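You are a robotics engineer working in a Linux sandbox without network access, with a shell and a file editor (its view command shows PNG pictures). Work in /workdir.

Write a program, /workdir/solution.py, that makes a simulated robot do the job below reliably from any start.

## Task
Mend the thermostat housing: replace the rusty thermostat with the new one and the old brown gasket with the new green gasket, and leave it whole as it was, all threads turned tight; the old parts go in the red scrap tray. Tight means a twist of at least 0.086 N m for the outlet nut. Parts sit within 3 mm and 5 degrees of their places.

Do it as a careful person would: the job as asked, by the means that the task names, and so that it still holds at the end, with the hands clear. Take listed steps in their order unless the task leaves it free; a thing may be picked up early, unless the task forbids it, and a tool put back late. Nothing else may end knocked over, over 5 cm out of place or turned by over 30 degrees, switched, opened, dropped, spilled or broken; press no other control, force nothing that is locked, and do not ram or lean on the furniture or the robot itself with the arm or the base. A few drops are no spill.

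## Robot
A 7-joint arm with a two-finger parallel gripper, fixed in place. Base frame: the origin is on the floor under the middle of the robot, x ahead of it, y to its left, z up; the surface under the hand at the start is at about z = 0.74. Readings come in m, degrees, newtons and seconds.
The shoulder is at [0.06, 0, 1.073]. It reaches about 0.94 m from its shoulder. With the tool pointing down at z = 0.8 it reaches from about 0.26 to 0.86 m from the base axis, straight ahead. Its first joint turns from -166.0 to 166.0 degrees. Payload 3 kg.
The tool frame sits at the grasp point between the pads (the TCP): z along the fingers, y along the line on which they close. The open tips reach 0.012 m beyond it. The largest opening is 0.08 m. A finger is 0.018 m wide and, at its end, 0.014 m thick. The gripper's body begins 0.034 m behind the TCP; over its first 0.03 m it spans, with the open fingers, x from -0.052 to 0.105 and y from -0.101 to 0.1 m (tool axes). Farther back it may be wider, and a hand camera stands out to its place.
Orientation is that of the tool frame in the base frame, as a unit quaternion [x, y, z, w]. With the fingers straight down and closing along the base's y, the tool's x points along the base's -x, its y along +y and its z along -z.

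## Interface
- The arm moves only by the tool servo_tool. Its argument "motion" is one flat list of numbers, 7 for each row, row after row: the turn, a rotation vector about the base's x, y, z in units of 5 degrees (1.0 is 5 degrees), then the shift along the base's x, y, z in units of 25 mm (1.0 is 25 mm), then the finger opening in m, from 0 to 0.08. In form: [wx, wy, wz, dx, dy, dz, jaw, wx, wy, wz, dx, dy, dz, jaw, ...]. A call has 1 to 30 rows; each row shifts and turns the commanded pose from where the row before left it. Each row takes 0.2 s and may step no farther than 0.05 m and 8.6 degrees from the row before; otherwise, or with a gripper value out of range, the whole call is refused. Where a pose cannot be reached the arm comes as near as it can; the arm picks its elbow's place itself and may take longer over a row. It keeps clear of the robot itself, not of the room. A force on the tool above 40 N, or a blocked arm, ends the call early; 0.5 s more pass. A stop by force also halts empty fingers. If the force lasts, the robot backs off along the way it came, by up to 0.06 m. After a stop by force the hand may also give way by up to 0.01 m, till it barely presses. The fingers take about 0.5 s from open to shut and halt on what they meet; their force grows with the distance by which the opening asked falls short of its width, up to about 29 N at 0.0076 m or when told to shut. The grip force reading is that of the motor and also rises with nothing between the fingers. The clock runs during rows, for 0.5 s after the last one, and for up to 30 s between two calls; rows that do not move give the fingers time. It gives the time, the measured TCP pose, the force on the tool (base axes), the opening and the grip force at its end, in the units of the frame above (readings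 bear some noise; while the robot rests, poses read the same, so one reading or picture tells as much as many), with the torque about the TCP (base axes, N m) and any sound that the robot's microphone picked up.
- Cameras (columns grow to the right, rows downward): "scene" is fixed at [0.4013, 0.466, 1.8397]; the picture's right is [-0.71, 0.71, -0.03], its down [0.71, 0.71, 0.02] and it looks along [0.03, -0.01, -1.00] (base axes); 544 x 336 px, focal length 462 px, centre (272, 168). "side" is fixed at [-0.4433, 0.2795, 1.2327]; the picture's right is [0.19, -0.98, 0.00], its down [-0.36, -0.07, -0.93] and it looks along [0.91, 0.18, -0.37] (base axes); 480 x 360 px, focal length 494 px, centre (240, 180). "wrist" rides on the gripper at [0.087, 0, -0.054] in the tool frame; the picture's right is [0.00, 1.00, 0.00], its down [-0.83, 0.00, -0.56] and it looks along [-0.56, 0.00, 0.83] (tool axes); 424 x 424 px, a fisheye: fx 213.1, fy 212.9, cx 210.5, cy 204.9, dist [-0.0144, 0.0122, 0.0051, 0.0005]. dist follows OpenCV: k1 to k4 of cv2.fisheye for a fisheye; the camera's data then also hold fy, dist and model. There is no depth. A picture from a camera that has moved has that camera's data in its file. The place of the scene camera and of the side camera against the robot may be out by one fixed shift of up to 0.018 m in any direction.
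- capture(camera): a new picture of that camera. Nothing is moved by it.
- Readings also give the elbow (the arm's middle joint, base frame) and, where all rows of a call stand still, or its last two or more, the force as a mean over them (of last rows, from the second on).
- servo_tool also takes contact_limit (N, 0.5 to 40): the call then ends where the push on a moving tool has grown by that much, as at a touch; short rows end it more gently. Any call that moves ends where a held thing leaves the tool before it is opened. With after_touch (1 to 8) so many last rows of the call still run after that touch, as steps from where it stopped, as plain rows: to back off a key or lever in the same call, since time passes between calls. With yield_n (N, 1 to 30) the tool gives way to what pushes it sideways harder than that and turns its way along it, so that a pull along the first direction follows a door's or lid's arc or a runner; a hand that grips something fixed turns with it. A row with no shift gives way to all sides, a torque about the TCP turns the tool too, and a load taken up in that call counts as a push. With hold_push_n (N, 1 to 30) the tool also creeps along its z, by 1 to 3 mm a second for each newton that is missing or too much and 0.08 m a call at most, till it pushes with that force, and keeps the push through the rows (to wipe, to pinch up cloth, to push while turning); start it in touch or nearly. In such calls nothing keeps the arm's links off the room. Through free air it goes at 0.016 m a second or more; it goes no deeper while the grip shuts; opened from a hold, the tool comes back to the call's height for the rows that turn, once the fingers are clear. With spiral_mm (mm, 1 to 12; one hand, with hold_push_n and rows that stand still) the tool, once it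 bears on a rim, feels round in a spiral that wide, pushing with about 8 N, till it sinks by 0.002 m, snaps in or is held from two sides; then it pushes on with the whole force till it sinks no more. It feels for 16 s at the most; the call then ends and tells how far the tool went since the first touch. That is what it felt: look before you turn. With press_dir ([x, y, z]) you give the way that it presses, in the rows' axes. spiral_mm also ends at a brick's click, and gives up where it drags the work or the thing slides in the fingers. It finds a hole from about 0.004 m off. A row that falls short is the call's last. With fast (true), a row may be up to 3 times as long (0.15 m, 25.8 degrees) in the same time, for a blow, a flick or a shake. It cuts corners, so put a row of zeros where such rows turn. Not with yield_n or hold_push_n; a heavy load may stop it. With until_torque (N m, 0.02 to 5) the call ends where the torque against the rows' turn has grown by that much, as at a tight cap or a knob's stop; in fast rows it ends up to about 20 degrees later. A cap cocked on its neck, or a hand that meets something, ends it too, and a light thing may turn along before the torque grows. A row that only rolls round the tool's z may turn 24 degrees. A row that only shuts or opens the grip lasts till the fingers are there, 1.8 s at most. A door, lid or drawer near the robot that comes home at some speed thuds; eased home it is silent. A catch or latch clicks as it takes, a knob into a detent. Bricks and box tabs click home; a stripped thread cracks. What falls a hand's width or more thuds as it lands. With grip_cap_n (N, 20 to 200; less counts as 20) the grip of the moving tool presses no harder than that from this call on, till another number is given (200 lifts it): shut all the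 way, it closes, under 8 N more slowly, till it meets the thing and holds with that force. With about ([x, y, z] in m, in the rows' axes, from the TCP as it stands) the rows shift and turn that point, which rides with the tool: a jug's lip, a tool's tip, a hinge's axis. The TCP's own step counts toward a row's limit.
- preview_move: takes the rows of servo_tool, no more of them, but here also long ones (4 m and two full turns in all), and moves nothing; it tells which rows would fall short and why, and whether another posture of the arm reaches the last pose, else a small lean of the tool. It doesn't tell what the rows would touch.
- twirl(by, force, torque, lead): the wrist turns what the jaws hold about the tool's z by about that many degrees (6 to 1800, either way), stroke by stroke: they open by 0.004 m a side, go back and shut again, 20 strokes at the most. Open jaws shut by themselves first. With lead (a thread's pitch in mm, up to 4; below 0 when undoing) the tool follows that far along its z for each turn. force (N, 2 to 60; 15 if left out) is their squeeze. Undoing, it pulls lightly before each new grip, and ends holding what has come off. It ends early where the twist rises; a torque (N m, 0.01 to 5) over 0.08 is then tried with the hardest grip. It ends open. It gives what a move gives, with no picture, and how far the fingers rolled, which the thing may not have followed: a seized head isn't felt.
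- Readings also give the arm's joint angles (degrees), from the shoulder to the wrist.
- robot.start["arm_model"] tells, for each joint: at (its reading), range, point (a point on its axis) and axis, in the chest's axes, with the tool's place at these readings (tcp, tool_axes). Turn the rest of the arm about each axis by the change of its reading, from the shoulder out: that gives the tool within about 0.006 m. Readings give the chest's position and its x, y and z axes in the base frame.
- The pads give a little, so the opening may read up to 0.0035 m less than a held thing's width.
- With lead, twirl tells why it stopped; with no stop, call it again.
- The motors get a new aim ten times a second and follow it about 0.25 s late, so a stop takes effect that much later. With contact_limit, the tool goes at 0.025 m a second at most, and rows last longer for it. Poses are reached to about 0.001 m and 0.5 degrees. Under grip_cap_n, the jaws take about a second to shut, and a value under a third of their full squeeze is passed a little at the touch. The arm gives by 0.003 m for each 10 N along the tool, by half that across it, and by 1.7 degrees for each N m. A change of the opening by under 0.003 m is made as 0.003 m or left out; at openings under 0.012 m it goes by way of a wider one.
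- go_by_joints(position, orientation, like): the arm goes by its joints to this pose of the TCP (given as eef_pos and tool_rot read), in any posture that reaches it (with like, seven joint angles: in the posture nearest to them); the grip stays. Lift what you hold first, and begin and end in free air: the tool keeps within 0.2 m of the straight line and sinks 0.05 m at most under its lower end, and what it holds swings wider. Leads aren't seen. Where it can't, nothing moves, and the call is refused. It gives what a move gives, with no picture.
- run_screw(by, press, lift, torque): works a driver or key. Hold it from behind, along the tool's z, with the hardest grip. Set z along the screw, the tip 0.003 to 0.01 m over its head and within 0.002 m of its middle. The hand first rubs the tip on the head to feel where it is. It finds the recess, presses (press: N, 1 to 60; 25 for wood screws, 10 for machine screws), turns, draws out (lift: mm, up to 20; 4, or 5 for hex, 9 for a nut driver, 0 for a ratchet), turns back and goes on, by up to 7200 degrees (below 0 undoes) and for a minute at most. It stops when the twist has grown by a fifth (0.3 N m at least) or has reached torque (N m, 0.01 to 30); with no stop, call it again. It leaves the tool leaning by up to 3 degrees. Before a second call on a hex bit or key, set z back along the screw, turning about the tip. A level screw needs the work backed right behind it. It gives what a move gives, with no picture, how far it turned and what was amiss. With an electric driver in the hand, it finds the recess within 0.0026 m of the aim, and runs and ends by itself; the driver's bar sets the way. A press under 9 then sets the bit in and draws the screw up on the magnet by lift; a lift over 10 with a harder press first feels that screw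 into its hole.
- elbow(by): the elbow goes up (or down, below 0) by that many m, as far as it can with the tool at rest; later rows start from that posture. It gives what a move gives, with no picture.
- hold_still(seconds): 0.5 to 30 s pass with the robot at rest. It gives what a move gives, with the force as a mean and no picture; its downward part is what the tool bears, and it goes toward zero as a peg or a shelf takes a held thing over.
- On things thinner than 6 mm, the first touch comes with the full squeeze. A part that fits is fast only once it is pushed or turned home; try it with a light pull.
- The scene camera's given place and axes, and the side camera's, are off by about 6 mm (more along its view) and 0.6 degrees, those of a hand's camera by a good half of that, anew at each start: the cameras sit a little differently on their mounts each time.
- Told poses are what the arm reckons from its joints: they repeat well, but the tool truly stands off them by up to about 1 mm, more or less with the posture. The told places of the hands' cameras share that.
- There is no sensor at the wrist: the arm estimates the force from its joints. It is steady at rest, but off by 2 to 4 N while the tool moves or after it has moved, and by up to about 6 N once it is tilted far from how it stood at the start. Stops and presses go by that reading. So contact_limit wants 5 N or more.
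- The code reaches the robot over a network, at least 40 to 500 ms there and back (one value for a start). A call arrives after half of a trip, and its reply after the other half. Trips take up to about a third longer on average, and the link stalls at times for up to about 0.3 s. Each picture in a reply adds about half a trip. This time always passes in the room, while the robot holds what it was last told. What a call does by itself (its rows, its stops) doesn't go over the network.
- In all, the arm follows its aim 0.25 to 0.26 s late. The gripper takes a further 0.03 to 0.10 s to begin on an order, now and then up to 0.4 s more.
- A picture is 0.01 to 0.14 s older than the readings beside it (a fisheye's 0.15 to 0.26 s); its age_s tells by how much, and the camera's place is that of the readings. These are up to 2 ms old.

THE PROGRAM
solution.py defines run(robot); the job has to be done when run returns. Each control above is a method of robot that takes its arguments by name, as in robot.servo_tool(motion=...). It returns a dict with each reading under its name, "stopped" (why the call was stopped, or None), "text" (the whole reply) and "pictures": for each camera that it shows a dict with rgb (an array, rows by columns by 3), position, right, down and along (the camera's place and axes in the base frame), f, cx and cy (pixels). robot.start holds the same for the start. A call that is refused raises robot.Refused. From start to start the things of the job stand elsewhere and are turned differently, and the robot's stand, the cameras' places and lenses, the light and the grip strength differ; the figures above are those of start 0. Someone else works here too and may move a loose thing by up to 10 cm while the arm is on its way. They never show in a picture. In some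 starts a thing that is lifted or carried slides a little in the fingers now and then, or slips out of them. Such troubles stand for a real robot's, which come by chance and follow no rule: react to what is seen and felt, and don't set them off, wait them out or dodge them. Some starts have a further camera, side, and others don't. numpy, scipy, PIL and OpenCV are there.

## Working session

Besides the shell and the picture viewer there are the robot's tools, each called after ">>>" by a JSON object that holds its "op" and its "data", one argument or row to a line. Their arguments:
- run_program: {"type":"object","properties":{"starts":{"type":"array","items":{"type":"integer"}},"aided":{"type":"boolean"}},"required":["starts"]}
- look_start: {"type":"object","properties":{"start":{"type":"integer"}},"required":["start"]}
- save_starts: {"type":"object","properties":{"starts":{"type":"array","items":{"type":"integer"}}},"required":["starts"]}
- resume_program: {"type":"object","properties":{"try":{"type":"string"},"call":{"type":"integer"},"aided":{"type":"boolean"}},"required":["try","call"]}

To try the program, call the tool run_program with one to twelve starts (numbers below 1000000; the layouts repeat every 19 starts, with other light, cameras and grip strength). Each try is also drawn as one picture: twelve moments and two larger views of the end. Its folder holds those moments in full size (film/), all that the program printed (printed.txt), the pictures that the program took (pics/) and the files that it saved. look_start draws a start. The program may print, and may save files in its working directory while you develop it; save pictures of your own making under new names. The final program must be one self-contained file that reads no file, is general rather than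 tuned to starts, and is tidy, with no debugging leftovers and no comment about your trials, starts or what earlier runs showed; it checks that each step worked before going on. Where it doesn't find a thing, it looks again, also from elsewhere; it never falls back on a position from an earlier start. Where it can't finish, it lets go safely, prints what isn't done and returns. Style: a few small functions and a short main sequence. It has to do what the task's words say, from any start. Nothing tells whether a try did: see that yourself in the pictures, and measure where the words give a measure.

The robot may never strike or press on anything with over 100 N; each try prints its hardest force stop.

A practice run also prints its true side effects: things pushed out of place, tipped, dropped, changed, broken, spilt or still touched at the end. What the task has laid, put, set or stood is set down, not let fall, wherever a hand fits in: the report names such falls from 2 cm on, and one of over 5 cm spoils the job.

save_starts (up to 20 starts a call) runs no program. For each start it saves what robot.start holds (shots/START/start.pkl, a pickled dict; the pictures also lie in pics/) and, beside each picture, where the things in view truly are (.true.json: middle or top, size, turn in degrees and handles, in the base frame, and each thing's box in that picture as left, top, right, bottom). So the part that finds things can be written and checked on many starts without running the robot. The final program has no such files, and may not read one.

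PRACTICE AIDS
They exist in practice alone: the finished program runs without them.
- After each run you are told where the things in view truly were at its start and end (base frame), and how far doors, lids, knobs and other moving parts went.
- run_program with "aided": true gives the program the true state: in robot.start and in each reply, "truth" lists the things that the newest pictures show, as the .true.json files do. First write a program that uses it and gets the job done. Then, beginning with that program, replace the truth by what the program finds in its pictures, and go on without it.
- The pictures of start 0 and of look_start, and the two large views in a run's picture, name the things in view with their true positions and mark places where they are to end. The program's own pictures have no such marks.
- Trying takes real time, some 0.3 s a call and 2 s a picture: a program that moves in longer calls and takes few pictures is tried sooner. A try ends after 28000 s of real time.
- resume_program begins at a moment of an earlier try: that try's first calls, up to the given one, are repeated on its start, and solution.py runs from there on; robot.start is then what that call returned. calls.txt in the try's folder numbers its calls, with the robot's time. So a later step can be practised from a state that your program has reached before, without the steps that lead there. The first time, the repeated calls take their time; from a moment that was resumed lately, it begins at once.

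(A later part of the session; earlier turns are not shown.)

```bash
cd /workdir && cat src/f_job.py; cat dev/hook.py dev/build.sh dev/lg.sh dev/ed.py dev/vt.py
```

```text
# ---------------------------------------------------------------- picking and placing

class Hold:
    """A way to hold a part, in mm: the point between the fingertips and how high they stay over its foot.

    `turns` are the hand's yaws against the part; without them the part is round there and may lie in any way.
    """

    def __init__(self, point, floor, opening, width, turns=None):
        self.point, self.turns = MM * np.array(point, float), turns
        self.floor, self.opening, self.width = MM * floor, MM * opening, MM * width

    def hand(self, point, turn, pitch):
        """The hand round that point, with the part's foot at height zero."""
        hand = hand_at(point, turn, pitch) @ frame((0, 0, -0.006))
        return raised(hand, max(self.floor - apply(hand, box((-9, 9), [0], [12]))[:, 2].min(), 0))

    def hands(self, part, pose):
        """The poses in which the hand can hold the part where it is, each with a cost."""
        foot = frame((0, 0, part.foot(pose)))
        if self.turns and tilt(pose) < (45 if self is TAB else LEANS):
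            base, turns = pose, self.turns
        elif self.turns is None and LEANS < tilt(pose) < 180 - LEANS:
            base, turns = foot, bearing(pose[:3, 2]) + np.array([0, 180])
        elif self.turns is None and (tilt(pose) > LEANS or self is RIM):
            base, turns = foot, range(0, 360, 30)
        else:
            return []
        point = apply(inverse(base) @ pose, self.point)
        return [(0.002 * abs(pitch), base @ self.hand(point, turn, pitch)) for turn in turns for pitch in PITCHES]


PITCHES = (0, -15, 15, -23, 30, 45)
TAB = Hold((-55.6, 0, 10.5), 4.5, 16, 2.4, (90, -90))
BRIDGE, RIM = Hold((0, 0, 44), 38, 30, 11.5, (0, 180)), Hold((0, 0, 29), 2, 72, 53)
FLATS, COLLAR = Hold((0, 0, 9), 4, 24, 12.4, range(0, 360, 60)), Hold((0, 0, 3), 1.6, 30, 16)
NECK, LYING_NECK = Hold((0, 0, 51), 40, 55, 34, range(0, 360, 30)), Hold((0, 0, 52), 2, 55, 34)
HOLDS = {OLD_GASKET: [TAB], NEW_GASKET: [TAB], OLD_THERMOSTAT: [RIM, BRIDGE], NEW_THERMOSTAT: [BRIDGE, RIM],
         OUTLET: [NECK, LYING_NECK], **{part: [FLATS, COLLAR] for part in NUTS.values()}}


def cheapest(options, extra):
    """The option (cost, ...) whose cost is least once its extra cost is added, or None if all are out."""
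    best, least = None, np.inf
    for cost, *option in sorted(options, key=lambda option: option[0]):
        if cost >= least:
            break
        cost += extra(*option)
        if cost < least:
            best, least = (cost, *option), cost
    return best


def awkwardness(bench, hand, hold, part):
    """The cost of a pose of the hand: small where it has room, endless where it has none or is out of reach."""
    strain = bench.arm.strain(hand)
    if strain == np.inf or tilt(hand) < 128:
        return np.inf
    room = bench.room(hand, hold.opening, part)
    return np.inf if room < 0.003 else strain + 15 * max(0.015 - room, 0)


def plan_put(bench, part, hold, grip, goal):
    """The best of a goal's poses of the hand, as (cost, hand). A goal gives them for any grip on the part."""
    return cheapest(goal(grip), lambda hand: awkwardness(bench, hand, hold, part))


def plan_pick(bench, part, goal):
    """The best way to take the part so that it can be put at the goal, as (cost, hand, hold)."""
    pose = bench.places[part]

    def extra(hand, hold):
        cost = awkwardness(bench, hand, hold, part)
        if hold is NECK:
            cost += 0.1 * (1 - abs(hand[:3, 1] @ pose[:3, 1]))
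        return cost if cost == np.inf else cost + (plan_put(bench, part, hold, inverse(hand) @ pose, goal) or [np.inf])[0]

    return cheapest([(cost + 0.1 * rank, hand, hold) for rank, hold in enumerate(HOLDS[part])
                     for cost, hand in hold.hands(part, pose)], extra)


def on_seat(bench, part):
    turns = (0, 180) if part is NEW_THERMOSTAT else (0,)
    return lambda grip: [(0, bench.seat(part) @ frame(yaw=turn) @ inverse(grip)) for turn in turns]


def on_spots(part, spots, per_degree, fits=lambda pose: True):
    """The goal of setting a part down on one of the (cost, point) spots, at a cost for each degree that it leans."""
    def goal(grip):
        hands = []
        for yaw, pitch in itertools.product(range(0, 360, 30), PITCHES):
            hand = hand_at((0, 0, 0), yaw, pitch)
            pose = hand @ grip
            under = np.r_[apply(pose, part.middle)[:2], part.foot(pose)]
            tips = apply(hand, box((-9, 9), [0], [12]))[:, 2].min() - under[2]
            for cost, spot in spots:
                shift = np.r_[spot - under + max(0.0025 - tips, 0) * UP, 0, 0, 0]
                if fits(moved(pose, shift[:3])):
                    hands.append((cost + per_degree * tilt(pose) + 0.001 * abs(pitch), moved(hand, shift[:3])))
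        return hands
    return goal


def aside(bench, part):
    """The goal of standing a part up out of the way: a thermostat in its rest, any other on the bare table."""
    if part is NEW_THERMOSTAT and REST in bench.places:
        return on_spots(part, [(0, bench.places[REST][:3, 3] + 0.014 * UP)], 0.01, lambda pose: tilt(pose) < 15)
    near = bench.places[part][:3, 3] if part is NEW_GASKET else apply(bench.housing, (-0.15, 0, 0))
    return on_spots(part, bench.free_spots(part, near, 0.07 + part.radius), 0.01)


def lies_in_tray(bench, part, pose, margin=0.0):
    inside = np.abs(apply(inverse(bench.places[TRAY]) @ pose, part.points)[:, :2]) < np.array([0.077, 0.107]) - margin
    return inside.all() and part.foot(pose) < bench.table + 0.015


def in_tray(bench, part):
    """The goal of setting an old part down in the tray, clear of its walls and of the other one."""
    others = [body for other in (OLD_GASKET, OLD_THERMOSTAT) if other is not part for body in placed(other, bench.places[other])]
    spots = [(0.0, apply(bench.places[TRAY], (x, y, 0.004))) for x in np.linspace(-0.036, 0.036, 5) for y in np.linspace(-0.066, 0.066, 7)]
    if part is OLD_GASKET:
        spots = [(2 * (0.045 - apply(inverse(bench.places[TRAY]), spot)[1]), spot) for _, spot in spots]
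        return on_spots(part, spots, 0.02, lambda pose: lies_in_tray(bench, part, pose, 0.012))
    spots = [(20 * max(0.015 - distance(placed(part, frame(spot)), others), 0) + np.linalg.norm(spot - bench.places[TRAY][:3, 3]), spot)
             for _, spot in spots]
    return on_spots(part, spots, 0.0005, lambda pose: lies_in_tray(bench, part, pose, 0.012))


def in_hand(bench, spread):
    """See how the part sits in the fingers."""
    part, hold, grip = bench.load
    view = bench.look()
    pose, match = track(part.shape, view.hand @ grip, [view], spread, bench.bodies(part), (12, 7, 4, 2, 2) if spread[2] > 2 else (4, 2, 2))
    if match > 0.3:
        bench.load = part, hold, inverse(view.hand) @ pose
    return match


def grasp(bench, part, hold, pose):
    """Shut the fingers on a part that is at this pose."""
    arm = bench.arm
    arm.move(jaw=0.0)
    if abs(arm.gap - hold.width) > 0.0008 + 0.2 * hold.width:
        arm.release(hold.opening)
        raise Mishap(f'the fingers missed the {part.name}')
    arm.held_width, bench.load = arm.gap, (part, hold, inverse(arm.pose) @ pose)


def reach_down(bench, hand, hold, part):
    """Bring the open fingers down round a part, feeling for anything in their way."""
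    arm = bench.arm
    arm.move(jaw=hold.opening)
    over = apply(bench.places[part], part.points)[:, 2].max() + 0.02 - hand[2, 3]
    bench.travel(raised(hand, over))
    arm.settle()
    if arm.touch(hand, 0.003) and apart(arm.pose, hand) > 0.002:
        raise Mishap(f'the fingers met something on their way to the {part.name}')
    arm.settle()


def pick(bench, part, hand, hold):
    pose = bench.places[part]
    reach_down(bench, hand, hold, part)
    grasp(bench, part, hold, pose)
    in_hand(bench, (1, 1, 0.3, 0.5, 0.5, 2))
    if part is OUTLET and bench.seated(OLD_GASKET):
        shed_gasket(bench)
    bench.arm.move(raised(hand, 0.028), step=0.005)


def shed_gasket(bench):
    """Hold the outlet just off its seat, still on the studs, till the old gasket no longer clings to it."""
    arm, seat = bench.arm, bench.seat(OLD_GASKET)
    arm.move(raised(arm.aim, 0.012), step=0.003)
    for _ in range(8):
        arm.wait(8)
        view = bench.look()
        screens = bench.bodies(OLD_GASKET, OUTLET) + placed(OUTLET, view.hand @ bench.load[2])
        down, up = [track(OLD_GASKET.shape, raised(seat, z), [view], (1, 1, 1, 1, 1, 1), screens, (4, 2, 2))[1] for z in (0, 0.012)]
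        if down > up:
            return


def lower(bench, goal):
    """Carry the part over its goal, see how it sits in the fingers and lower it. Returns how high over the goal it stopped."""
    arm = bench.arm
    part, hold, grip = bench.load
    plan = plan_put(bench, part, hold, grip, goal)
    if plan is None:
        raise Mishap(f'there is no room to set the {part.name} down')
    target = plan[1] @ grip
    over = next((z for z in np.arange(0.02, 0.15, 0.004) if bench.passes(raised(plan[1], z))), 0.06)
    bench.travel(raised(plan[1], over))
    in_hand(bench, (0.5, 0.5, 6, 1.5, 1.5, 1))
    hand = target @ inverse(bench.load[2])
    arm.move(raised(hand, over - 0.008))
    arm.settle()
    if not arm.touch(raised(hand, 0.006), 0.003):
        arm.touch(raised(hand, -0.003))
    return arm.pose[2, 3] - hand[2, 3]


def let_go(bench):
    part, hold, grip = bench.load
    bench.places[part], bench.load = bench.arm.pose @ grip, None
    bench.arm.release(hold.opening)
    bench.arm.move(raised(bench.arm.aim, 0.035), step=0.012)


def put(bench, goal, within):
    """Set the held part down at the goal; where it stops too high, lift it and try again."""
    for _ in range(4):
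        if lower(bench, goal) < within:
            return let_go(bench)
        bench.arm.move(raised(bench.arm.aim, 0.012), step=0.004)
    raise Mishap(f'the {bench.load[0].name} does not go down into its place')


def take(bench, part, goal):
    """Pick the part up so that it can go to the goal. Where no grip allows that, stand it aside instead and return False."""
    plan = plan_pick(bench, part, goal)
    if plan is not None:
        pick(bench, part, *plan[1:])
        return True
    goal = aside(bench, part)
    plan = plan_pick(bench, part, goal)
    if plan is None:
        raise Stuck(f'the {part.name} lies where the hand cannot take it')
    pick(bench, part, *plan[1:])
    put(bench, goal, 0.012)
    return False


def recover(bench):
    """After a mishap: stand a part that is still held aside, or search for one that was lost."""
    arm = bench.arm
    if bench.load and arm.held_width:
        put(bench, aside(bench, bench.load[0]), 0.012)
    elif bench.load:
        part, near, bench.load = bench.load[0], arm.pose[:3, 3], None
        bench.places.pop(part, None)
        arm.move(raised(arm.aim, max(bench.table + 0.2 - near[2], 0)))
        arm.move(jaw=0.08)
        bench.search(part, near)
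    else:
        with contextlib.suppress(Mishap):
            arm.move(raised(arm.aim, max(bench.table + 0.2 - arm.aim[2, 3], 0.02)), step=0.02)
        arm.unwind(bench.table + 0.3)


def persist(bench, step, *arguments):
    """Repeat a step until it reports that its work is done, recovering from any mishap."""
    trouble = None
    for _ in range(12):
        try:
            if trouble:
                recover(bench)
            trouble = None
            if step(bench, *arguments):
                return
        except Mishap as mishap:
            trouble = mishap
    raise Stuck(trouble or 'it failed again and again')


# ---------------------------------------------------------------- the nuts

THREAD = 1.25 * MM / 6  # a nut's travel in one stroke of 60 degrees
STROKES = 37  # about so many strokes lie between the start of the thread and the seat


def nut_hand(bench, side, turn, strokes):
    """The hand round a nut that is so many strokes above its seat. It leans outward, clear of the outlet's neck."""
    return raised(bench.seat(NUTS[side]), strokes * THREAD) @ FLATS.hand(FLATS.point, 90 + turn, 15 * side)


def stroke(bench, side, way, strokes, checked=False):
    """Shut the fingers on the nut and turn it by 60 degrees, up (way 1) or down (way -1) its thread.

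    In a checked stroke it stops, and returns True, as soon as the nut stands fast and wedges the fingers apart.
    """
    arm = bench.arm
    rows, gaps = arm.correction() + arm.rows(jaw=0.0), []
    for share in (0, 0.5, 1) if checked else (1,):
        if share:
            rows += arm.rows(nut_hand(bench, side, way * (60 * share - 30), strokes + way * share), turn=20)
        arm.run(rows, fast=True)
        rows, gaps = [], gaps + [arm.gap]
        if arm.gap < FLATS.width / 2:
            raise Mishap('the nut is not on its stud')
        if arm.gap > min(gaps) + 0.0007:
            return True
    return False


def regrip(bench, side, way, strokes):
    arm = bench.arm
    arm.run(arm.rows(jaw=FLATS.opening) + arm.rows(nut_hand(bench, side, -30 * way, strokes), turn=20), fast=True)


def comes_off(bench):
    """Pull lightly on the nut. If it is still on its thread, ease off again."""
    arm = bench.arm
    start, height = arm.aim, arm.pose[2, 3]
    arm.move(raised(start, 0.005))
    if arm.pose[2, 3] - height > 0.0028:
        return True
    arm.move(start)
    return False


def unscrew(bench, side, strokes):
    """Turn a nut off its stud and keep hold of it."""
    nut = NUTS[side]
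    reach_down(bench, nut_hand(bench, side, -30, strokes), FLATS, nut)
    for count in range(strokes, STROKES + 15):
        stroke(bench, side, 1, min(count, STROKES - 1))
        height = min(count + 1, STROKES)
        bench.places[nut] = raised(bench.seat(nut), height * THREAD)
        if count >= STROKES - 6 and comes_off(bench):
            grip = inverse(nut_hand(bench, side, 30, 0)) @ bench.seat(nut) @ frame(yaw=120)
            bench.arm.held_width, bench.load = FLATS.width, (nut, FLATS, grip)
            return bench.arm.move(raised(bench.arm.aim, 0.015), step=0.005)
        regrip(bench, side, 1, min(height, STROKES - 1))
    raise Mishap('the nut does not come off')


def on_stud(bench, side):
    """The goal of holding a nut on the tip of its stud, with the hand ready to turn it down."""
    ready = nut_hand(bench, side, 30, STROKES)

    def goal(grip):
        tip = raised(bench.seat(NUTS[side]), STROKES * THREAD)
        hands = [tip @ frame(yaw=turn) @ inverse(grip) for turn in range(0, 360, 60)]
        return [(0, hand) for hand in hands if np.abs(hand - ready)[:3, :3].max() < 0.15]
    return goal


def start_thread(bench, side):
    """Press the held nut on the stud's tip and turn it till a pull no longer lifts it."""
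    arm = bench.arm
    for _ in range(6):
        if lower(bench, on_stud(bench, side)) < 0.0025:
            axis = frame(apply(arm.aim @ bench.load[2], (0, 0, 0)))
            start = raised(arm.pose, -0.0015)
            arm.run([row for turn in range(0, 61, 6) for row in arm.rows(axis @ frame(yaw=-turn) @ inverse(axis) @ start)])
            arm.move(raised(arm.aim, 0.0015))
            if not comes_off(bench):
                bench.places[NUTS[side]], bench.load, arm.held_width = arm.pose @ bench.load[2], None, 0.0
                return
        arm.move(raised(arm.aim, 0.012), step=0.004)
    raise Mishap('the nut does not take its thread')


def run_down(bench, side, strokes):
    """Turn a nut down till it is tight. Returns how many strokes it is then above its seat."""
    for count in range(strokes, -12, -1):
        regrip(bench, side, -1, max(count, 1))
        tight = stroke(bench, side, -1, max(count, 1), checked=True)
        bench.places[NUTS[side]] = raised(bench.seat(NUTS[side]), max(count - 1, 0) * THREAD)
        if tight:
            bench.arm.release(FLATS.opening)
            bench.arm.move(raised(bench.arm.aim, 0.03), step=0.012)
            return count
    raise Mishap('the nut does not come tight')


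def strokes_up(bench, side):
    """How many strokes above its seat the nut is seen on its stud; None if it is elsewhere."""
    at = apply(inverse(bench.seat(NUTS[side])), bench.find(NUTS[side])[:3, 3])
    if np.linalg.norm(at[:2]) > 0.004 or at[2] > 0.012 or tilt(bench.places[NUTS[side]]) > LEANS:
        return None
    return 0 if at[2] < 0.0015 else min(int(at[2] / THREAD), STROKES - 1)


# ---------------------------------------------------------------- the steps
# Each looks first, returns True if its work is done, and otherwise has a go at it.

def take_off_nut(bench, side):
    strokes = strokes_up(bench, side)
    if strokes is None:
        return off_housing(bench, NUTS[side])
    unscrew(bench, side, strokes)
    put(bench, aside(bench, NUTS[side]), 0.012)


def off_housing(bench, part):
    pose = bench.places[part]
    if part.foot(pose) < bench.table + 0.05:
        return True
    goal = aside(bench, part)
    if take(bench, part, goal):
        put(bench, goal, 0.012)


def take_off_outlet(bench):
    bench.find(OUTLET)
    return off_housing(bench, OUTLET)


def scrap(bench, part):
    if lies_in_tray(bench, part, bench.find(part)):
        return True
    goal = in_tray(bench, part)
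    if take(bench, part, goal):
        put(bench, goal, 0.012)


def fit(bench, part):
    bench.find(part)
    if bench.seated(part):
        return True
    if take(bench, part, on_seat(bench, part)):
        put(bench, on_seat(bench, part), 0.003)


def fit_nut(bench, side):
    strokes = strokes_up(bench, side)
    if strokes is not None:
        reach_down(bench, nut_hand(bench, side, 30, strokes), FLATS, NUTS[side])
    elif take(bench, NUTS[side], on_stud(bench, side)):
        start_thread(bench, side)
        strokes = STROKES - 1
    else:
        return False
    return run_down(bench, side, strokes) < 8 and strokes_up(bench, side) == 0


STEPS = [('take off the left nut', take_off_nut, 1), ('take off the right nut', take_off_nut, -1),
         ('take off the water outlet', take_off_outlet),
         ('scrap the old gasket', scrap, OLD_GASKET), ('scrap the rusty thermostat', scrap, OLD_THERMOSTAT),
         ('fit the new thermostat', fit, NEW_THERMOSTAT), ('fit the new gasket', fit, NEW_GASKET),
         ('fit the water outlet', fit, OUTLET),
         ('fit and tighten the left nut', fit_nut, 1), ('fit and tighten the right nut', fit_nut, -1)]


def run(robot):
    bench, steps = Bench(robot), list(STEPS)
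    try:
        survey(bench)
        while steps:
            persist(bench, *steps[0][1:])
            steps.pop(0)
        print('The thermostat and the gasket are replaced, and both nuts are tight.')
    except (Stuck, Mishap, robot.Refused) as trouble:
        print(f'Stopped: {trouble}. Not done:', '; '.join(step[0] for step in steps))
    bench.arm.move(raised(bench.arm.aim, max(bench.table + 0.25 - bench.arm.aim[2, 3], 0)))


# ======== development hooks (not part of the final program)
import pickle as _pk, time as _t, traceback as _tb
_LOG = open('log.txt', 'w'); _S = dict(n=0, calls=0, depth=0, clock=0, truth=None, bench=None)
def _log(*a): print('%4d %6.1f' % (_S['calls'], _S['clock']), ' ' * _S['depth'], *a, file=_LOG, flush=True)
def _f(x):
    if isinstance(x, np.ndarray) and x.shape == (4, 4):
        t = tilt(x)
        return '<%.1f %.1f %.1f y%.1f t%.1f>' % (*(x[:3, 3] * 1000), bearing(x[:3, 0]), t)
    if isinstance(x, Thing): return x.name.replace(' ', '_')
    if isinstance(x, View): return 'v%d' % getattr(x, 'n', -1)
    if isinstance(x, (float, np.floating)): return '%.4g' % x
    if isinstance(x, (list, tuple)): return '[' + ' '.join(_f(y) for y in x[:4]) + (' ..%d' % len(x) if len(x) > 4 else '') + ']'
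    if isinstance(x, np.ndarray): return _f(list(x.ravel()))
    if isinstance(x, (str, int, bool, type(None), np.bool_)): return str(x)
    return ''
def _trace(owner, name, enter=True):
    fn = getattr(owner, name) if owner else globals()[name]
    def wrapped(*a, **k):
        args = ' '.join(_f(x) for x in a)
        if enter: _log('>', name, args)
        _S['depth'] += 1; t = _t.process_time()
        try: r = fn(*a, **k)
        except Exception as e:
            _S['depth'] -= 1; _log('!', name, type(e).__name__, e); raise
        _S['depth'] -= 1
        if r is not None or not enter: _log('=', name, '' if enter else args, '->', _f(r), '(%.1fs)' % (_t.process_time() - t))
        return r
    if owner: setattr(owner, name, wrapped)
    else: globals()[name] = wrapped
_look = Bench.look
def _look2(self, hand=None):
    v = _look(self, hand); v.n = _S['n']; _S['n'] += 1; _S['bench'] = self
    _pk.dump(dict(pictures={'wrist': _S['pic']}, reading={k: x for k, x in self.arm.read.items() if k != 'pictures'}, truth=_S['truth'] or [], mount=self.mount, table=self.table, call=_S['calls'], jaw=self.arm.jaw, width=self.arm.held_width,
                  places={t.name: p for t, p in self.places.items()}, load=self.load and (self.load[0].name, self.load[2])), open('v%d.pkl' % v.n, 'wb'))
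    _log('look', 'v%d' % v.n, _f(self.arm.pose), 'gap', self.arm.gap)
    return v
Bench.look = _look2
class _Robot:
    def __init__(s, r): s.r = r; s.start = r.start; s.Refused = r.Refused
    def __getattr__(s, name):
        def call(**k):
            r = getattr(s.r, name)(**k); _S['calls'] += 1; _S['clock'] = r.get('clock', _S['clock']); _S['truth'] = r.get('truth')
            if name == 'capture': _S['pic'] = list(r['pictures'].values())[0]
            odd = [l for l in r['text'].split('\n') if any(w in l for w in ('sound', 'short', 'reach', 'hear', 'limit'))]
            if r['stopped'] or odd: _log('  stop:', (r['stopped'] or '')[:70], r.get('eef_pos'), 'F', r.get('wrist_force'), 'gap', r.get('finger_gap'), *[l[:150] for l in odd if l not in (r['stopped'] or '')])
            elif 'wrist_force' in r and np.abs(r['wrist_force']).max() > 14: _log('  force:', r['eef_pos'], r['wrist_force'])
            return r
        return call
for _n in ('sightings',): _trace(Bench, _n, False)
for _n in ('search', 'inspect'): _trace(Bench, _n)
for _n in ('find_housing', 'calibrate', 'survey', 'pick', 'put', 'lower', 'unscrew', 'start_thread', 'run_down', 'shed_gasket', 'recover', 'take_off_nut', 'take_off_outlet', 'scrap', 'fit', 'fit_nut'):
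    if _n in globals(): _trace(None, _n)
for _n in ('plan_pick', 'comes_off', 'strokes_up'):
    if _n in globals(): _trace(None, _n, False)
_ih = in_hand
def in_hand(bench, spread):
    g = bench.load[2]; m = _ih(bench, spread); d = bench.load[2] @ inverse(g)
    _log('in_hand match %.2f shift' % m, (1000 * (bench.load[2] - g)[:3, 3]).round(1), 'turn', Rot.from_matrix(d[:3, :3]).as_rotvec(degrees=True).round(1))
    return m
_st = stroke
def stroke(bench, side, way, strokes, checked=False):
    a = bench.arm; e = (1000 * (a.pose - a.aim)[:3, 3]).round(1); r = _st(bench, side, way, strokes, checked)
    _log('.stroke', strokes, r, 'e0', e, 'e1', (1000 * (a.pose - a.aim)[:3, 3]).round(1), 'gap', a.gap, 'F', a.read['wrist_force'], 'J7', a.read['joint angles'][6])
    return r
STEPS = [(s[0], globals()[s[1].__name__], *s[2:]) for s in STEPS]
_run = run
def run(robot):
    try: _run(_Robot(robot))
    except Exception: _log(_tb.format_exc()); print('CRASH', _tb.format_exc()[-300:])
    b = _S['bench']
    if b: _pk.dump(dict(bare=b.bare, corner=b.corner, mount=b.mount, places={t.name: p for t, p in b.places.items()}), open('bench.pkl', 'wb'))
    _log('end')
#!/bin/bash
# usage: build.sh [main file]   (with hooks)
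cd /workdir; cat src/[a-z]_*.py $1 dev/hook.py > solution.py; python -m py_compile solution.py && wc -l solution.py
#!/bin/bash
# compact log: lg.sh RUN [from call] [lines] [width]
awk -v a=${2:-0} '$1>=a' /workdir/runs/$1/log.txt | grep -v -E "\.stroke|look v|> (inspect|lower|put)|comes_off -> False" | sed -e 's/   */ /g' -e 's/stopped in row/row/' -e 's/the force on the tool changed by as much as was/touch/' | cut -c1-${4:-190} | head -${3:-80}
def sub(f,a,b,n=1):
    f='/workdir/'+f
    s=open(f).read(); assert s.count(a)>=1,(f,a); open(f,'w').write(s.replace(a,b) if n==0 else s.replace(a,b,n))
def between(f,a,b,new):
    f='/workdir/'+f
    s=open(f).read(); i=s.index(a); j=s.index(b,i+1) if b else len(s); open(f,'w').write(s[:i]+new+s[j:])
A,B,C,D,E,F=['src/'+x for x in ('a_geom.py','b_vision.py','c_shapes.py','d_arm.py','e_bench.py','f_job.py')]
import pickle, glob, os, sys
for f in ('a_geom','b_vision','c_shapes','d_arm','e_bench','f_job'):
    if os.path.exists(f'/workdir/src/{f}.py'): exec(open(f'/workdir/src/{f}.py').read())
np.set_printoptions(precision=2, suppress=True, linewidth=170)
def load(f, mount=None):
    c=pickle.load(open(f,'rb')); v=View(list(c['pictures'].values())[0], c.get('mount',np.zeros(6)) if mount is None else mount); v.c=c; v.rgb=list(c['pictures'].values())[0]['rgb']
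    if 'reading' in c:
        v.tool=np.eye(4); v.tool[:3,:3]=Rot.from_quat(c['reading']['tool_rot']).as_matrix(); v.tool[:3,3]=c['reading']['eef_pos']; v.gap=c['reading']['finger_gap']; v.hand=v.tool; v.fingers=[(b,v.tool@frame(yaw=y)@frame((0,v.gap/2,0))) for y in (0,180) for b in FINGER_SHADOW] if v.dist is not None else ()
    v.truth=c.get('truth',[]); v.name=f
    return v
def truth(v,name): return [t for t in v.truth if t['name']==name]
def true_housing(v):
    t=truth(v,'thermostat rest')[0]; ang=t['yaw']+90; u=heading(ang); w=heading(ang+90)
    c=np.array(t['centre'])+0.04*u+0.19*w
    return frame(round(c@u,2)*u+round(c@w,2)*w+0.74*UP, ang)
def draw(v, items, scale=3, crop=None, edges=0):
    im=cv2.resize(v.rgb.astype(np.uint8)[...,::-1],None,fx=scale,fy=scale,interpolation=cv2.INTER_CUBIC)
    allp=[]
    for it in items:
        shape,pose=it[:2]
        p,px,n,sh,_=edge_points(v,shape,inverse(v.pose)@pose,[*v.fingers,*(it[2] if len(it)>2 else ())])
        allp.append(px)
        for q in px: cv2.circle(im,tuple((((q+0.5)*scale-0.5)*16).astype(int)),16,(0,0,255),-1,cv2.LINE_AA,4)
        if edges:
            o,s=find_edges(v,px,n,sh,edges)
            for q,ss in zip(px+o[:,None]*n,s):
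                if ss>0.15: cv2.circle(im,tuple((((q+0.5)*scale-0.5)*16).astype(int)),12,(0,255,0),-1,cv2.LINE_AA,4)
    if crop is not None:
        if np.isscalar(crop):
            a=np.vstack(allp); c=(a.min(0)+a.max(0))/2 if len(a) else np.array([212,212]); c=np.clip(c,crop/2,np.array(v.rgb.shape[1::-1])-crop/2); crop=[int(c[0]-crop/2),int(c[1]-crop/2)]+[int(c[0]-crop/2)+crop,int(c[1]-crop/2)+crop]
        im=im[int(crop[1]*scale):int(crop[3]*scale),int(crop[0]*scale):int(crop[2]*scale)]
    return np.ascontiguousarray(im)
def tile(ims,cols,out='/workdir/tmp/m.png'):
    h=max(i.shape[0] for i in ims); w=max(i.shape[1] for i in ims)
    ims=[cv2.copyMakeBorder(i,0,h-i.shape[0],0,w-i.shape[1],0) for i in ims]
    while len(ims)%cols: ims.append(ims[0]*0)
    cv2.imwrite(out,np.vstack([np.hstack(ims[i:i+cols]) for i in range(0,len(ims),cols)]))
def ortho(v,pose,half,res,grid=10):
    xs=np.arange(-half[0],half[0],res); ys=np.arange(-half[1],half[1],res)
    X,Y=np.meshgrid(xs,ys[::-1]); px=v.project(apply(pose,MM*np.c_[X.ravel(),Y.ravel(),0*X.ravel()])).reshape(*X.shape,2).astype(np.float32)
    im=cv2.remap(v.rgb.astype(np.uint8)[...,::-1].copy(),px[...,0],px[...,1],cv2.INTER_CUBIC)
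    if grid:
        for x in np.arange(-(half[0]//grid)*grid,half[0],grid):
            for y in np.arange(-(half[1]//grid)*grid,half[1],grid):
                cv2.circle(im,(int(round((x+half[0])/res)),int(round((half[1]-y)/res))-1),2 if x==0 or y==0 else 1,(0,0,255),-1)
    return im
from scipy.spatial import cKDTree
def shape_ba(items, P, sig, reaches=(8,5,3,2,2), verbose=True):
    """items: list of (view, fn(P)->(shape, to_camera, screens), keys it depends on). P dict of floats; sig dict of prior sigmas for free keys."""
    keys=list(sig); P0=dict(P); idx={k:i for i,k in enumerate(keys)}
    for reach in reaches:
        A=np.diag([1/sig[k]**2 for k in keys]); b=np.array([(P[k]-P0[k])/sig[k]**2 for k in keys]); tot=[]; Js=[]
        for v,fn,ks in items:
            shape,T,scr=fn(P)
            p,px,n,sh,_=edge_points(v,shape,T,scr)
            if len(px)<3: continue
            o,s=find_edges(v,px,n,sh,reach); found=px+o[:,None]*n
            J=np.zeros((len(px),len(keys)))
            for k in ks:
                if k not in idx: continue
                h=min(0.02*sig[k],0.05); Q=dict(P); Q[k]+=h
                s2,T2,scr2=fn(Q); _,px2,n2,_,_=edge_points(v,s2,T2,scr2)
                if len(px2)==len(px): d=((px2-px)*n).sum(1)
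                else:
                    dd,j=cKDTree(px2).query(px); d=((px2[j]-px)*unit(n+n2[j])).sum(1)*(dd<1.5)
                J[:,idx[k]]=np.where(np.abs(d)<0.5,d,0)/h
            Js.append(J); tot.append(np.c_[-o,s])
        J=np.vstack(Js); r,tr=np.vstack(tot).T; step=np.zeros(len(keys))
        for w in np.geomspace(reach,reach/4,5):
            wt=tr/(1+((r+J@step)/w)**2)**2
            step=-np.linalg.solve(J.T@(J*wt[:,None])+A,J.T@(wt*r)+b)
        for k in keys: P[k]+=step[idx[k]]
        e=r+J@step
        if verbose: print('reach',reach,'n',len(r),'good',((np.abs(e)<1)&(tr>0.2)).mean().round(2),'mad',np.median(np.abs(e[tr>0.2])).round(3))
    return P
THINGS={t.name:t for t in [HOUSING,OUTLET,OLD_GASKET,NEW_GASKET,OLD_THERMOSTAT,NEW_THERMOSTAT,*NUTS.values(),TRAY,REST,LEAFLET]}
class FakeRobot:
    def __init__(s,reading=None):
        s.start=pickle.load(open('/workdir/shots/0/start.pkl','rb'))
        if reading: s.start.update(reading)
def bench_of(v):
    b=Bench(FakeRobot(v.c['reading'])); b.mount=v.c['mount']; b.table=v.c['table']; b.places={THINGS[k]:p for k,p in v.c['places'].items()}
    f=os.path.dirname(v.name)+'/bench.pkl'
    if os.path.exists(f):
        d=pickle.load(open(f,'rb')); b.bare,b.corner=d['bare'],d['corner']
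    return b
def P(x): return '<%.1f %.1f %.1f y%.1f t%.1f>' % (*(x[:3, 3] * 1000), bearing(x[:3, 0]), tilt(x))
```

```bash
cd /workdir && dev/lg.sh 014_start5 0 130 170
```

```text
 0 0.0 > survey 
 0 0.0 > find_housing 
 0 0.0 = sightings housing [v-1] -> [[0.8165 <407.0 569.9 740.0 y45.7 t0.7>]] (0.5s)
 0 0.0 = sightings housing [v-1] -> [[0.7536 <410.4 544.9 739.7 y45.2 t0.2>]] (0.2s)
 0 0.0 = sightings housing [v-1] -> [[0.6883 <411.0 545.7 740.0 y44.7 t0.8>] [0.1414 <503.3 547.7 740.0 y175.8 t0.3>] [0.1251 <537.4 739.1 739.8 y79.1 t0.1>]] (0.4s)
 3 5.4 = sightings housing [v0] -> [[0.6936 <413.9 548.8 738.8 y45.4 t0.3>]] (0.4s)
 3 5.4 = find_housing -> <413.9 548.8 740.0 y45.4 t0.0> (1.5s)
 25 48.4 > calibrate [v4 v5 v6 v7 ..7]
 25 48.4 = calibrate -> <410.2 550.6 740.0 y44.9 t0.0> (1.3s)
 25 48.4 = sightings scrap_tray [v1 v2 v3] -> [[0.8193 <205.9 755.2 740.7 y44.6 t5.0>] [0.8193 <205.9 755.2 740.7 y44.6 t5.0>] [0.4388 <187.3 776.1 736.7 y44.5 t3.3>] [0.
 25 48.4 = sightings thermostat_rest [v1 v2 v3] -> [[0.9673 <515.9 387.9 739.9 y45.2 t0.8>] [0.9673 <515.9 387.9 739.9 y45.2 t0.8>] [0.9673 <515.8 387.9 739.9 y45.2 t0.8>
 25 48.4 = sightings new_gasket [v1 v2 v3] -> [[0.8842 <725.1 376.4 739.8 y-90.5 t0.8>] [0.8841 <725.1 376.4 739.8 y-90.5 t0.8>] [0.8841 <725.1 376.4 739.8 y-90.5 t0.8>] 
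 25 48.4 = sightings new_thermostat [v1 v2 v3] -> [[0.7427 <547.2 479.0 740.0 y55.0 t3.3>] [0.7414 <547.2 479.0 740.0 y52.5 t3.2>] [0.7312 <547.2 478.9 740.3 y59.9 t3.6>]
 25 48.4 > take_off_nut 1
 32 81.0 = sightings left_nut [v8 v9] <373.5 587.4 823.0 y44.9 t0.0> 0.06 -> [[0.9351 <373.2 587.6 823.2 y45.2 t0.3>] [0.9051 <373.2 587.6 823.2 y45.2 t0.3>] [0.9051 <373
 32 81.0 = inspect -> <373.3 587.6 823.2 y45.2 t0.0> (2.9s)
 32 81.0 = strokes_up 1 -> 0 (2.9s)
 32 81.0 > unscrew 1 0
 108 241.7 = comes_off -> False (0.0s)
 112 248.0 = comes_off -> False (0.0s)
 116 254.5 = comes_off -> False (0.0s)
 120 261.1 = comes_off -> False (0.0s)
 124 268.2 = comes_off -> False (0.0s)
 127 273.7 = comes_off -> True (0.0s)
 131 282.6 in_hand match 0.71 shift [ 0.3 -0. -0.6] turn [ 0. -0. -0.]
 138 292.7 stop: row 7: touch aske [0.2976, 0.4393, 0.7577] F [1.6, 0.3, 0.1] gap 0.0122
 138 292.7 = lower -> 0.0004879 (1.6s)
 140 295.6 > take_off_nut 1
 147 305.9 = sightings left_nut [v11 v12] <296.8 437.9 740.5 y60.0 t0.0> 0.06 -> [[0.9582 <296.8 437.6 740.6 y59.5 t0.3>] [0.9281 <296.8 437.6 740.6 y59.5 t0.3>] [0.9281 
 147 305.9 = inspect -> <296.8 437.6 740.0 y59.5 t0.0> (0.5s)
 147 305.9 = strokes_up 1 -> None (0.5s)
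 147 305.9 = take_off_nut -> True (0.5s)
 147 305.9 > take_off_nut -1
 154 319.5 = sightings right_nut [v13 v14] <446.9 513.8 823.0 y44.9 t0.0> 0.06 -> [[0.9326 <446.6 513.7 823.1 y45.0 t0.7>] [0.9026 <446.6 513.7 823.1 y45.0 t0.7>] [0.9023
 154 319.5 = inspect -> <446.6 513.8 823.1 y45.0 t0.0> (0.8s)
 154 319.5 = strokes_up -1 -> 0 (0.8s)
 154 319.5 > unscrew -1 0
 230 481.9 = comes_off -> False (0.0s)
 234 488.9 = comes_off -> False (0.0s)
 238 495.4 = comes_off -> False (0.0s)
 242 502.4 = comes_off -> False (0.0s)
 246 509.7 = comes_off -> False (0.0s)
 249 515.8 = comes_off -> True (0.0s)
 253 524.7 in_hand match 0.87 shift [-0.1 0.1 0.1] turn [0. 0.3 0. ]
 260 534.2 stop: row 6: touch aske [0.214, 0.4665, 0.7586] F [0.8, 0.0, -0.4] gap 0.0122
 260 534.2 = lower -> 0.0005889 (1.8s)
 262 536.9 > take_off_nut -1
 269 547.4 = sightings right_nut [v16 v17] <212.4 466.2 740.5 y-180.0 t0.6> 0.06 -> [[0.9508 <211.7 465.9 740.2 y-178.4 t0.6>] [0.9119 <211.7 465.9 740.1 y-173.2 t0.6>] [
 269 547.4 = inspect -> <211.7 466.0 740.0 y-178.4 t0.0> (0.4s)
 269 547.4 = strokes_up -1 -> None (0.5s)
 269 547.4 = take_off_nut -> True (0.5s)
 269 547.4 > take_off_outlet 
 276 560.7 = sightings water_outlet [v18 v19] <410.2 550.6 813.0 y44.9 t0.0> 0.06 -> [[0.5877 <410.1 550.6 813.4 y45.1 t0.2>] [0.5577 <410.1 550.6 813.4 y45.1 t0.2>] [0.4
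 276 560.7 = inspect -> <410.1 550.7 813.4 y45.1 t0.0> (2.2s)
 276 560.7 = plan_pick water_outlet -> [0.2452 <410.1 550.7 870.4 y-134.9 t180.0> ] (3.8s)
 276 560.7 > pick water_outlet <410.1 550.7 870.4 y-134.9 t180.0> 
 290 586.4 in_hand match 0.58 shift [ 0.6 0.2 -0. ] turn [0. 0.1 0.1]
 290 586.4 > shed_gasket 
 298 608.5 in_hand match 0.68 shift [-0.9 0. 1. ] turn [-0. 0.1 0.2]
 302 615.2 stop: row 7: touch aske [0.0997, 0.5516, 0.7974] F [0.5, 0.4, 0.4] gap 0.0338
 302 615.2 = lower -> -0.0004278 (1.1s)
 304 617.9 > take_off_outlet 
 311 627.9 = sightings water_outlet [v23 v24] <99.7 551.5 739.8 y119.8 t0.2> 0.06 -> [[0.9236 <99.5 551.0 739.9 y119.6 t0.1>] [0.8936 <99.5 551.0 739.9 y119.6 t0.1>] [0.8
 311 627.9 = inspect -> <99.5 551.1 740.0 y119.6 t0.0> (1.6s)
 311 627.9 = take_off_outlet -> True (1.6s)
 311 627.9 > scrap old_gasket
 318 642.7 = sightings old_gasket [v25 v26] <410.2 550.6 810.0 y44.9 t0.0> 0.06 -> [[0.5609 <410.3 550.1 809.6 y45.1 t1.2>] [0.5309 <410.3 550.1 809.6 y45.1 t1.2>] [0.429
 318 642.7 = inspect -> <410.2 550.0 809.6 y45.1 t0.0> (1.4s)
 318 642.7 = plan_pick old_gasket -> [0.03757 <370.9 510.6 826.1 y-44.9 t180.0> ] (0.7s)
 318 642.7 > pick old_gasket <370.9 510.6 826.1 y-44.9 t180.0> 
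 330 661.0 in_hand match 0.45 shift [-0.2 0.8 -0. ] turn [ 0.5 -0.2 0.1]
 334 670.3 in_hand match 0.67 shift [-0.2 -0.4 0.3] turn [0.3 0.2 0.4]
 341 682.1 = lower -> -0.001525 (0.7s)
 343 684.8 > scrap old_gasket
 350 698.1 = sightings old_gasket [v29 v30] <165.6 791.8 743.3 y150.4 t0.6> 0.06 -> [[0.6405 <165.9 792.1 743.2 y151.2 t0.3>] [0.6112 <165.9 792.0 743.2 y151.3 t0.2>] [0.
 350 698.1 = inspect -> <166.0 792.1 743.2 y151.2 t0.0> (1.2s)
 350 698.1 = scrap -> True (1.2s)
 350 698.1 > scrap rusty_thermostat
 358 720.4 = sightings rusty_thermostat [v31 v32] <410.2 550.6 780.0 y134.9 t0.0> 0.06 -> [[0.7642 <410.9 548.5 779.9 y136.1 t3.1>] [0.7342 <410.9 548.5 779.9 y136.1 t3.1
 358 720.4 = inspect -> <411.5 549.7 779.9 y136.1 t0.0> (2.4s)
 358 720.4 = plan_pick rusty_thermostat -> [0.16 <411.5 549.7 829.9 y-43.9 t180.0> ] (1.9s)
 358 720.4 > pick rusty_thermostat <411.5 549.7 829.9 y-43.9 t180.0> 
 370 741.6 in_hand match 0.66 shift [-1.3 -0.4 -0.2] turn [0.1 0.4 0. ]
 374 750.6 in_hand match 0.74 shift [-0.1 0.2 1.9] turn [-0. 0.5 0.1]
 380 759.1 = lower -> -0.00313 (1.1s)
 382 761.8 > scrap rusty_thermostat
 389 771.8 = sightings rusty_thermostat [v35 v36] <225.0 710.5 743.6 y119.9 t0.7> 0.06 -> [[0.7871 <224.0 711.4 743.4 y121.4 t1.4>] [0.7572 <224.0 711.4 743.4 y121.4 t1.4
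 389 771.8 = inspect -> <224.5 711.1 743.4 y121.4 t0.0> (0.6s)
 389 771.8 = scrap -> True (0.6s)
 389 771.8 > fit new_thermostat
 396 787.1 = sightings new_thermostat [v37 v38] <546.0 478.1 740.0 y55.0 t0.0> 0.06 -> [[0.7437 <546.0 479.2 739.5 y51.4 t0.4>] [0.7137 <546.0 479.2 739.5 y51.4 t0.4>] [0
 396 787.1 = inspect -> <546.2 479.2 740.0 y51.4 t0.0> (2.3s)
 396 787.1 = plan_pick new_thermostat -> [0.04408 <547.2 480.4 791.9 y-128.6 t165.0> ] (0.1s)
 396 787.1 > pick new_thermostat <547.2 480.4 791.9 y-128.6 t165.0> 
 410 806.7 in_hand match 0.64 shift [-0.2 0.3 0. ] turn [-0. -0. 0.]
 414 815.4 in_hand match 0.56 shift [-0. 0.1 0. ] turn [-0. -0.2 -0.1]
 421 827.0 = lower -> -0.0004857 (1.1s)
 423 830.2 > fit new_thermostat
 430 845.0 = sightings new_thermostat [v41 v42] <410.4 550.8 779.5 y134.8 t0.2> 0.06 -> [[0.5721 <409.4 551.0 779.9 y131.3 t1.3>] [0.542 <409.4 551.0 779.9 y131.3 t1.3>]]
 430 845.0 = inspect -> <409.9 551.3 779.9 y131.3 t0.0> (2.0s)
 430 845.0 = fit -> True (2.0s)
 430 845.0 > fit new_gasket
 437 859.7 = sightings new_gasket [v43 v44] <725.2 376.4 740.0 y-90.5 t0.0> 0.06 -> [[0.9751 <726.0 377.7 740.3 y-90.3 t0.7>] [0.9451 <726.0 377.7 740.3 y-90.3 t0.7>] [0.
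 437 859.7 = inspect -> <726.0 377.8 740.0 y-90.3 t0.0> (1.3s)
 437 859.7 = plan_pick new_gasket -> [0.05195 <724.8 433.4 758.4 y179.7 t165.0> ] (0.0s)
 437 859.7 > pick new_gasket <724.8 433.4 758.4 y179.7 t165.0> 
 450 878.9 ! pick Mishap the fingers missed the new gasket
 450 878.9 ! fit Mishap the fingers missed the new gasket
 450 878.9 > recover 
 451 881.8 > fit new_gasket
 458 893.2 = sightings new_gasket [v45 v46] <726.0 377.8 740.0 y-90.3 t0.0> 0.06 -> [[0.9353 <787.2 339.4 740.6 y-93.1 t1.0>] [0.2167 <777.4 344.5 754.8 y-95.8 t174.4>] [
 458 893.2 = sightings new_gasket [v46] <726.0 377.8 740.0 y-90.3 t0.0> 0.2 -> [[0.9662 <787.2 339.7 739.7 y-93.3 t0.2>] [0.2554 <775.1 337.0 766.1 y-100.6 t169.2>] [0.09
 464 903.9 = sightings new_gasket [v47 v48] <787.2 339.7 739.7 y-93.3 t0.2> 0.06 -> [[0.9792 <787.5 339.2 740.2 y-93.1 t0.8>] [0.9492 <787.5 339.2 740.2 y-93.1 t0.8>] [0.
 464 903.9 = inspect -> <787.6 339.3 740.0 y-93.1 t0.0> (2.4s)
 464 903.9 = plan_pick new_gasket -> [0.06761 <788.3 394.9 759.0 y176.9 t157.0> ] (0.0s)
 464 903.9 > pick new_gasket <788.3 394.9 759.0 y176.9 t157.0> 
 478 923.1 in_hand match 0.80 shift [-0.1 1. -0.1] turn [ 0.5 -0.2 -0.3]
 482 933.8 in_hand match 0.87 shift [-0.3 0.2 0.2] turn [0.4 0. 0.1]
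 489 945.4 = lower -> -0.001301 (1.1s)
 491 948.2 > fit new_gasket
 498 960.7 = sightings new_gasket [v51 v52] <410.5 550.6 809.1 y44.7 t0.5> 0.06 -> [[0.7951 <410.9 550.2 809.5 y44.8 t0.3>] [0.7664 <410.9 550.3 809.5 y44.8 t0.3>] [0.766
 498 960.7 = inspect -> <410.8 550.2 809.5 y44.8 t0.0> (1.8s)
 498 960.7 = fit -> True (1.8s)
 498 960.7 > fit water_outlet
 505 974.7 = sightings water_outlet [v53 v54] <99.5 551.1 740.0 y119.6 t0.0> 0.06 -> [[0.9122 <99.5 551.0 739.8 y119.7 t0.2>] [0.8833 <99.5 551.0 739.8 y-60.3 t0.2>] [0.8
 505 974.7 = inspect -> <99.5 551.1 740.0 y119.7 t0.0> (1.6s)
 505 974.7 = plan_pick water_outlet -> [0.009291 <99.5 551.1 797.0 y-60.3 t180.0> ] (0.1s)
 505 974.7 > pick water_outlet <99.5 551.1 797.0 y-60.3 t180.0> 
 519 996.6 in_hand match 0.82 shift [-0.1 -0.1 0.3] turn [-0. 0.2 -0.1]
 523 1006.4 in_hand match 0.61 shift [-0.3 -0.2 0.2] turn [-0.1 0. -0.1]
```

```bash
cd /workdir && ls runs/014_start5 | grep -v '^v[0-9]' ; cat runs/014_start5/printed.txt; ls runs; ls shots | tr '\n' ' '; du -sh runs; df -h . | tail -1
```

```text
bench.pkl
calls.txt
film
film.png
log.txt
pics
printed.txt
solution.py
The thermostat and the gasket are replaced, and both nuts are tight.
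002_start0
003_start0
004_start0
005_start0
005_start12
005_start17
006_start0
006_start8
007_start0
008_start0
009_start0
010_start0
011_start1
011_start10
011_start11
011_start13
011_start2
011_start3
011_start4
011_start5
011_start6
011_start7
011_start8
011_start9
012_start0
012_start17
012_start18
012_start2
012_start5
012_start9
013_start0
013_start18
013_start2
013_start5
014_start0
014_start18
014_start2
014_start5
0 1 10 11 12 13 14 15 16 17 18 2 3 4 5 6 7 8 9 944M	runs
/dev/vda        252G  2.4G   79G   3% /
```

```bash
cd /workdir && dev/lg.sh 014_start5 520 60 150; grep -E "\.stroke" runs/014_start5/log.txt | tail -6; echo; grep -E "!|recover|search|stop:|force:" runs/014_start18/log.txt | cut -c1-200 | head -40
```

```text
 523 1006.4 in_hand match 0.61 shift [-0.3 -0.2 0.2] turn [-0.1 0. -0.1]
 529 1016.7 stop: row 7: touch aske [0.4096, 0.5498, 0.87] F [0.1, 0.7, 1.1] gap 0.0338
 529 1016.7 = lower -> -0.0007674 (1.1s)
 531 1019.5 > fit water_outlet
 538 1029.5 = sightings water_outlet [v57 v58] <410.5 550.6 812.2 y44.9 t0.0> 0.06 -> [[0.6386 <409.9 550.0 813.3 y44.6 t0.2>] [0.6086 <409.9 550.0 81
 538 1029.5 = inspect -> <409.9 550.2 813.3 y44.6 t0.0> (1.6s)
 538 1029.5 = fit -> True (1.6s)
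 538 1029.5 > fit_nut 1
 545 1043.6 = sightings left_nut [v59 v60] <296.8 437.6 740.0 y59.5 t0.0> 0.06 -> [[0.9697 <297.1 437.5 740.0 y59.5 t0.1>] [0.9397 <297.1 437.5 740.0 
 545 1043.6 = inspect -> <297.1 437.5 740.0 y59.5 t0.0> (0.9s)
 545 1043.6 = strokes_up 1 -> None (0.9s)
 545 1043.6 = plan_pick left_nut -> [0.05097 <297.9 438.8 757.9 y-120.5 t165.0> ] (0.1s)
 545 1043.6 > pick left_nut <297.9 438.8 757.9 y-120.5 t165.0> 
 556 1058.2 in_hand match 0.77 shift [-0.3 0.1 -0.1] turn [ 0. 0. -0.1]
 557 1060.8 > start_thread 1
 560 1068.1 in_hand match 0.82 shift [0. 0.1 0.6] turn [0.1 0. 0. ]
 567 1078.3 stop: row 7: touch aske [0.3722, 0.588, 0.8487] F [0.4, 2.0, 1.7] gap 0.0122
 567 1078.3 = lower -> -0.0006676 (1.7s)
 571 1084.5 = comes_off -> False (0.0s)
 571 1084.5 > run_down 1 36
 716 1312.0 = run_down -> 1 (0.5s)
 723 1326.3 = sightings left_nut [v63 v64] <373.5 587.4 823.0 y44.9 t0.0> 0.06 -> [[0.9279 <373.6 587.6 822.9 y43.6 t0.5>] [0.8979 <373.6 587.6 822.9 
 723 1326.3 = inspect -> <373.6 587.6 822.9 y43.6 t0.0> (1.4s)
 723 1326.3 = strokes_up 1 -> 0 (1.4s)
 723 1326.3 = fit_nut -> True (4.7s)
 723 1326.3 > fit_nut -1
 730 1338.1 = sightings right_nut [v65 v66] <211.7 466.0 740.0 y-178.4 t0.0> 0.06 -> [[0.971 <211.7 466.0 740.1 y-178.7 t0.3>] [0.9275 <211.7 466.0 74
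 730 1338.1 = inspect -> <211.7 466.0 740.0 y-178.7 t0.0> (0.5s)
 730 1338.1 = strokes_up -1 -> None (0.5s)
 730 1338.1 = plan_pick right_nut -> [0.07242 <213.3 466.0 757.9 y1.3 t165.0> ] (0.1s)
 730 1338.1 > pick right_nut <213.3 466.0 757.9 y1.3 t165.0> 
 744 1360.1 in_hand match 0.86 shift [-0.3 0.6 -0. ] turn [0. 0. 0.]
 745 1362.6 > start_thread -1
 748 1369.7 in_hand match 0.87 shift [ 0.1 -0. 0.1] turn [-0.1 -0.2 0. ]
 755 1379.9 stop: row 6: touch aske [0.4492, 0.5137, 0.8482] F [0.4, 1.6, -0.2] gap 0.0122
 755 1379.9 = lower -> 1.87e-05 (1.4s)
 759 1386.4 = comes_off -> False (0.0s)
 759 1386.4 > run_down -1 36
 904 1613.2 = run_down -> 1 (0.5s)
 911 1624.1 = sightings right_nut [v69 v70] <446.9 513.8 823.0 y44.9 t0.0> 0.06 -> [[0.9229 <446.7 513.6 822.7 y43.0 t1.1>] [0.8932 <446.7 513.6 822.8
 911 1624.1 = inspect -> <446.7 513.7 822.7 y43.0 t0.0> (0.7s)
 911 1624.1 = strokes_up -1 -> 0 (0.7s)
 911 1624.1 = fit_nut -> True (3.6s)
 912 1626.9 end
 883 1580.2    .stroke 6 False e0 [ 0.1 -0.1  0.1] e1 [-0.2 -0.2 -0.3] gap 0.0122 F [1.2, 0.0, 1.1] J7 -32.1
 887 1586.3    .stroke 5 False e0 [ 0.1  0.8 -0.8] e1 [-0.3 -0.2  0.5] gap 0.0122 F [-0.7, 1.6, 1.1] J7 -31.4
 891 1592.7    .stroke 4 False e0 [0.1 0.1 0.2] e1 [-0.2  0.2  0.3] gap 0.0122 F [0.3, -0.7, 2.5] J7 -32.0
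 895 1598.8    .stroke 3 False e0 [0.7 0.1 0.1] e1 [-0.3  0.4 -0. ] gap 0.0122 F [0.6, 1.1, 1.1] J7 -31.3
 899 1605.2    .stroke 2 False e0 [ 0.   0.8 -0. ] e1 [-0.3  0.3  0.1] gap 0.0122 F [0.7, 3.9, 0.8] J7 -31.0
 902 1610.3    .stroke 1 True e0 [ 0.5 -0.1 -0.4] e1 [ 0.4  0.1 -0.4] gap 0.0137 F [2.2, 2.2, -0.4] J7 -62.5

 138  247.4       stop: stopped in row 6: the force on the tool changed by as much as was aske [0.4908, -0.15, 0.7579] F [-0.3, 3.0, 0.1] gap 0.0124
 259  446.8       stop: stopped in row 7: the force on the tool changed by as much as was aske [0.4686, -0.2516, 0.7571] F [0.7, 1.6, 0.6] gap 0.0124
 307  532.0       stop: stopped in row 7: the force on the tool changed by as much as was aske [0.4106, 0.3097, 0.7964] F [-0.1, 2.1, 0.2] gap 0.034
 345  588.4       stop: stopped in row 7: the force on the tool changed by as much as was aske [0.6531, 0.2444, 0.7598] F [-0.5, 1.9, 0.7] gap 0.0024
 401  668.9   > search  rusty_thermostat [0.5955 0.2174 0.7434]
 425  708.3   = search  -> <595.4 218.1 742.5 y-141.6 t0.0> (2.6s)
 536  894.7       stop: stopped in row 7: the force on the tool changed by as much as was aske [0.6313, -0.051, 0.869] F [-0.2, 1.2, 0.7] gap 0.034
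 573  946.5       stop: stopped in row 7: the force on the tool changed by as much as was aske [0.629, 0.0033, 0.8479] F [1.9, 1.7, 1.5] gap 0.0124
 754 1198.9       stop: stopped in row 7: the force on the tool changed by as much as was aske [0.6314, -0.1042, 0.848] F [0.4, 0.9, 1.0] gap 0.0124
```

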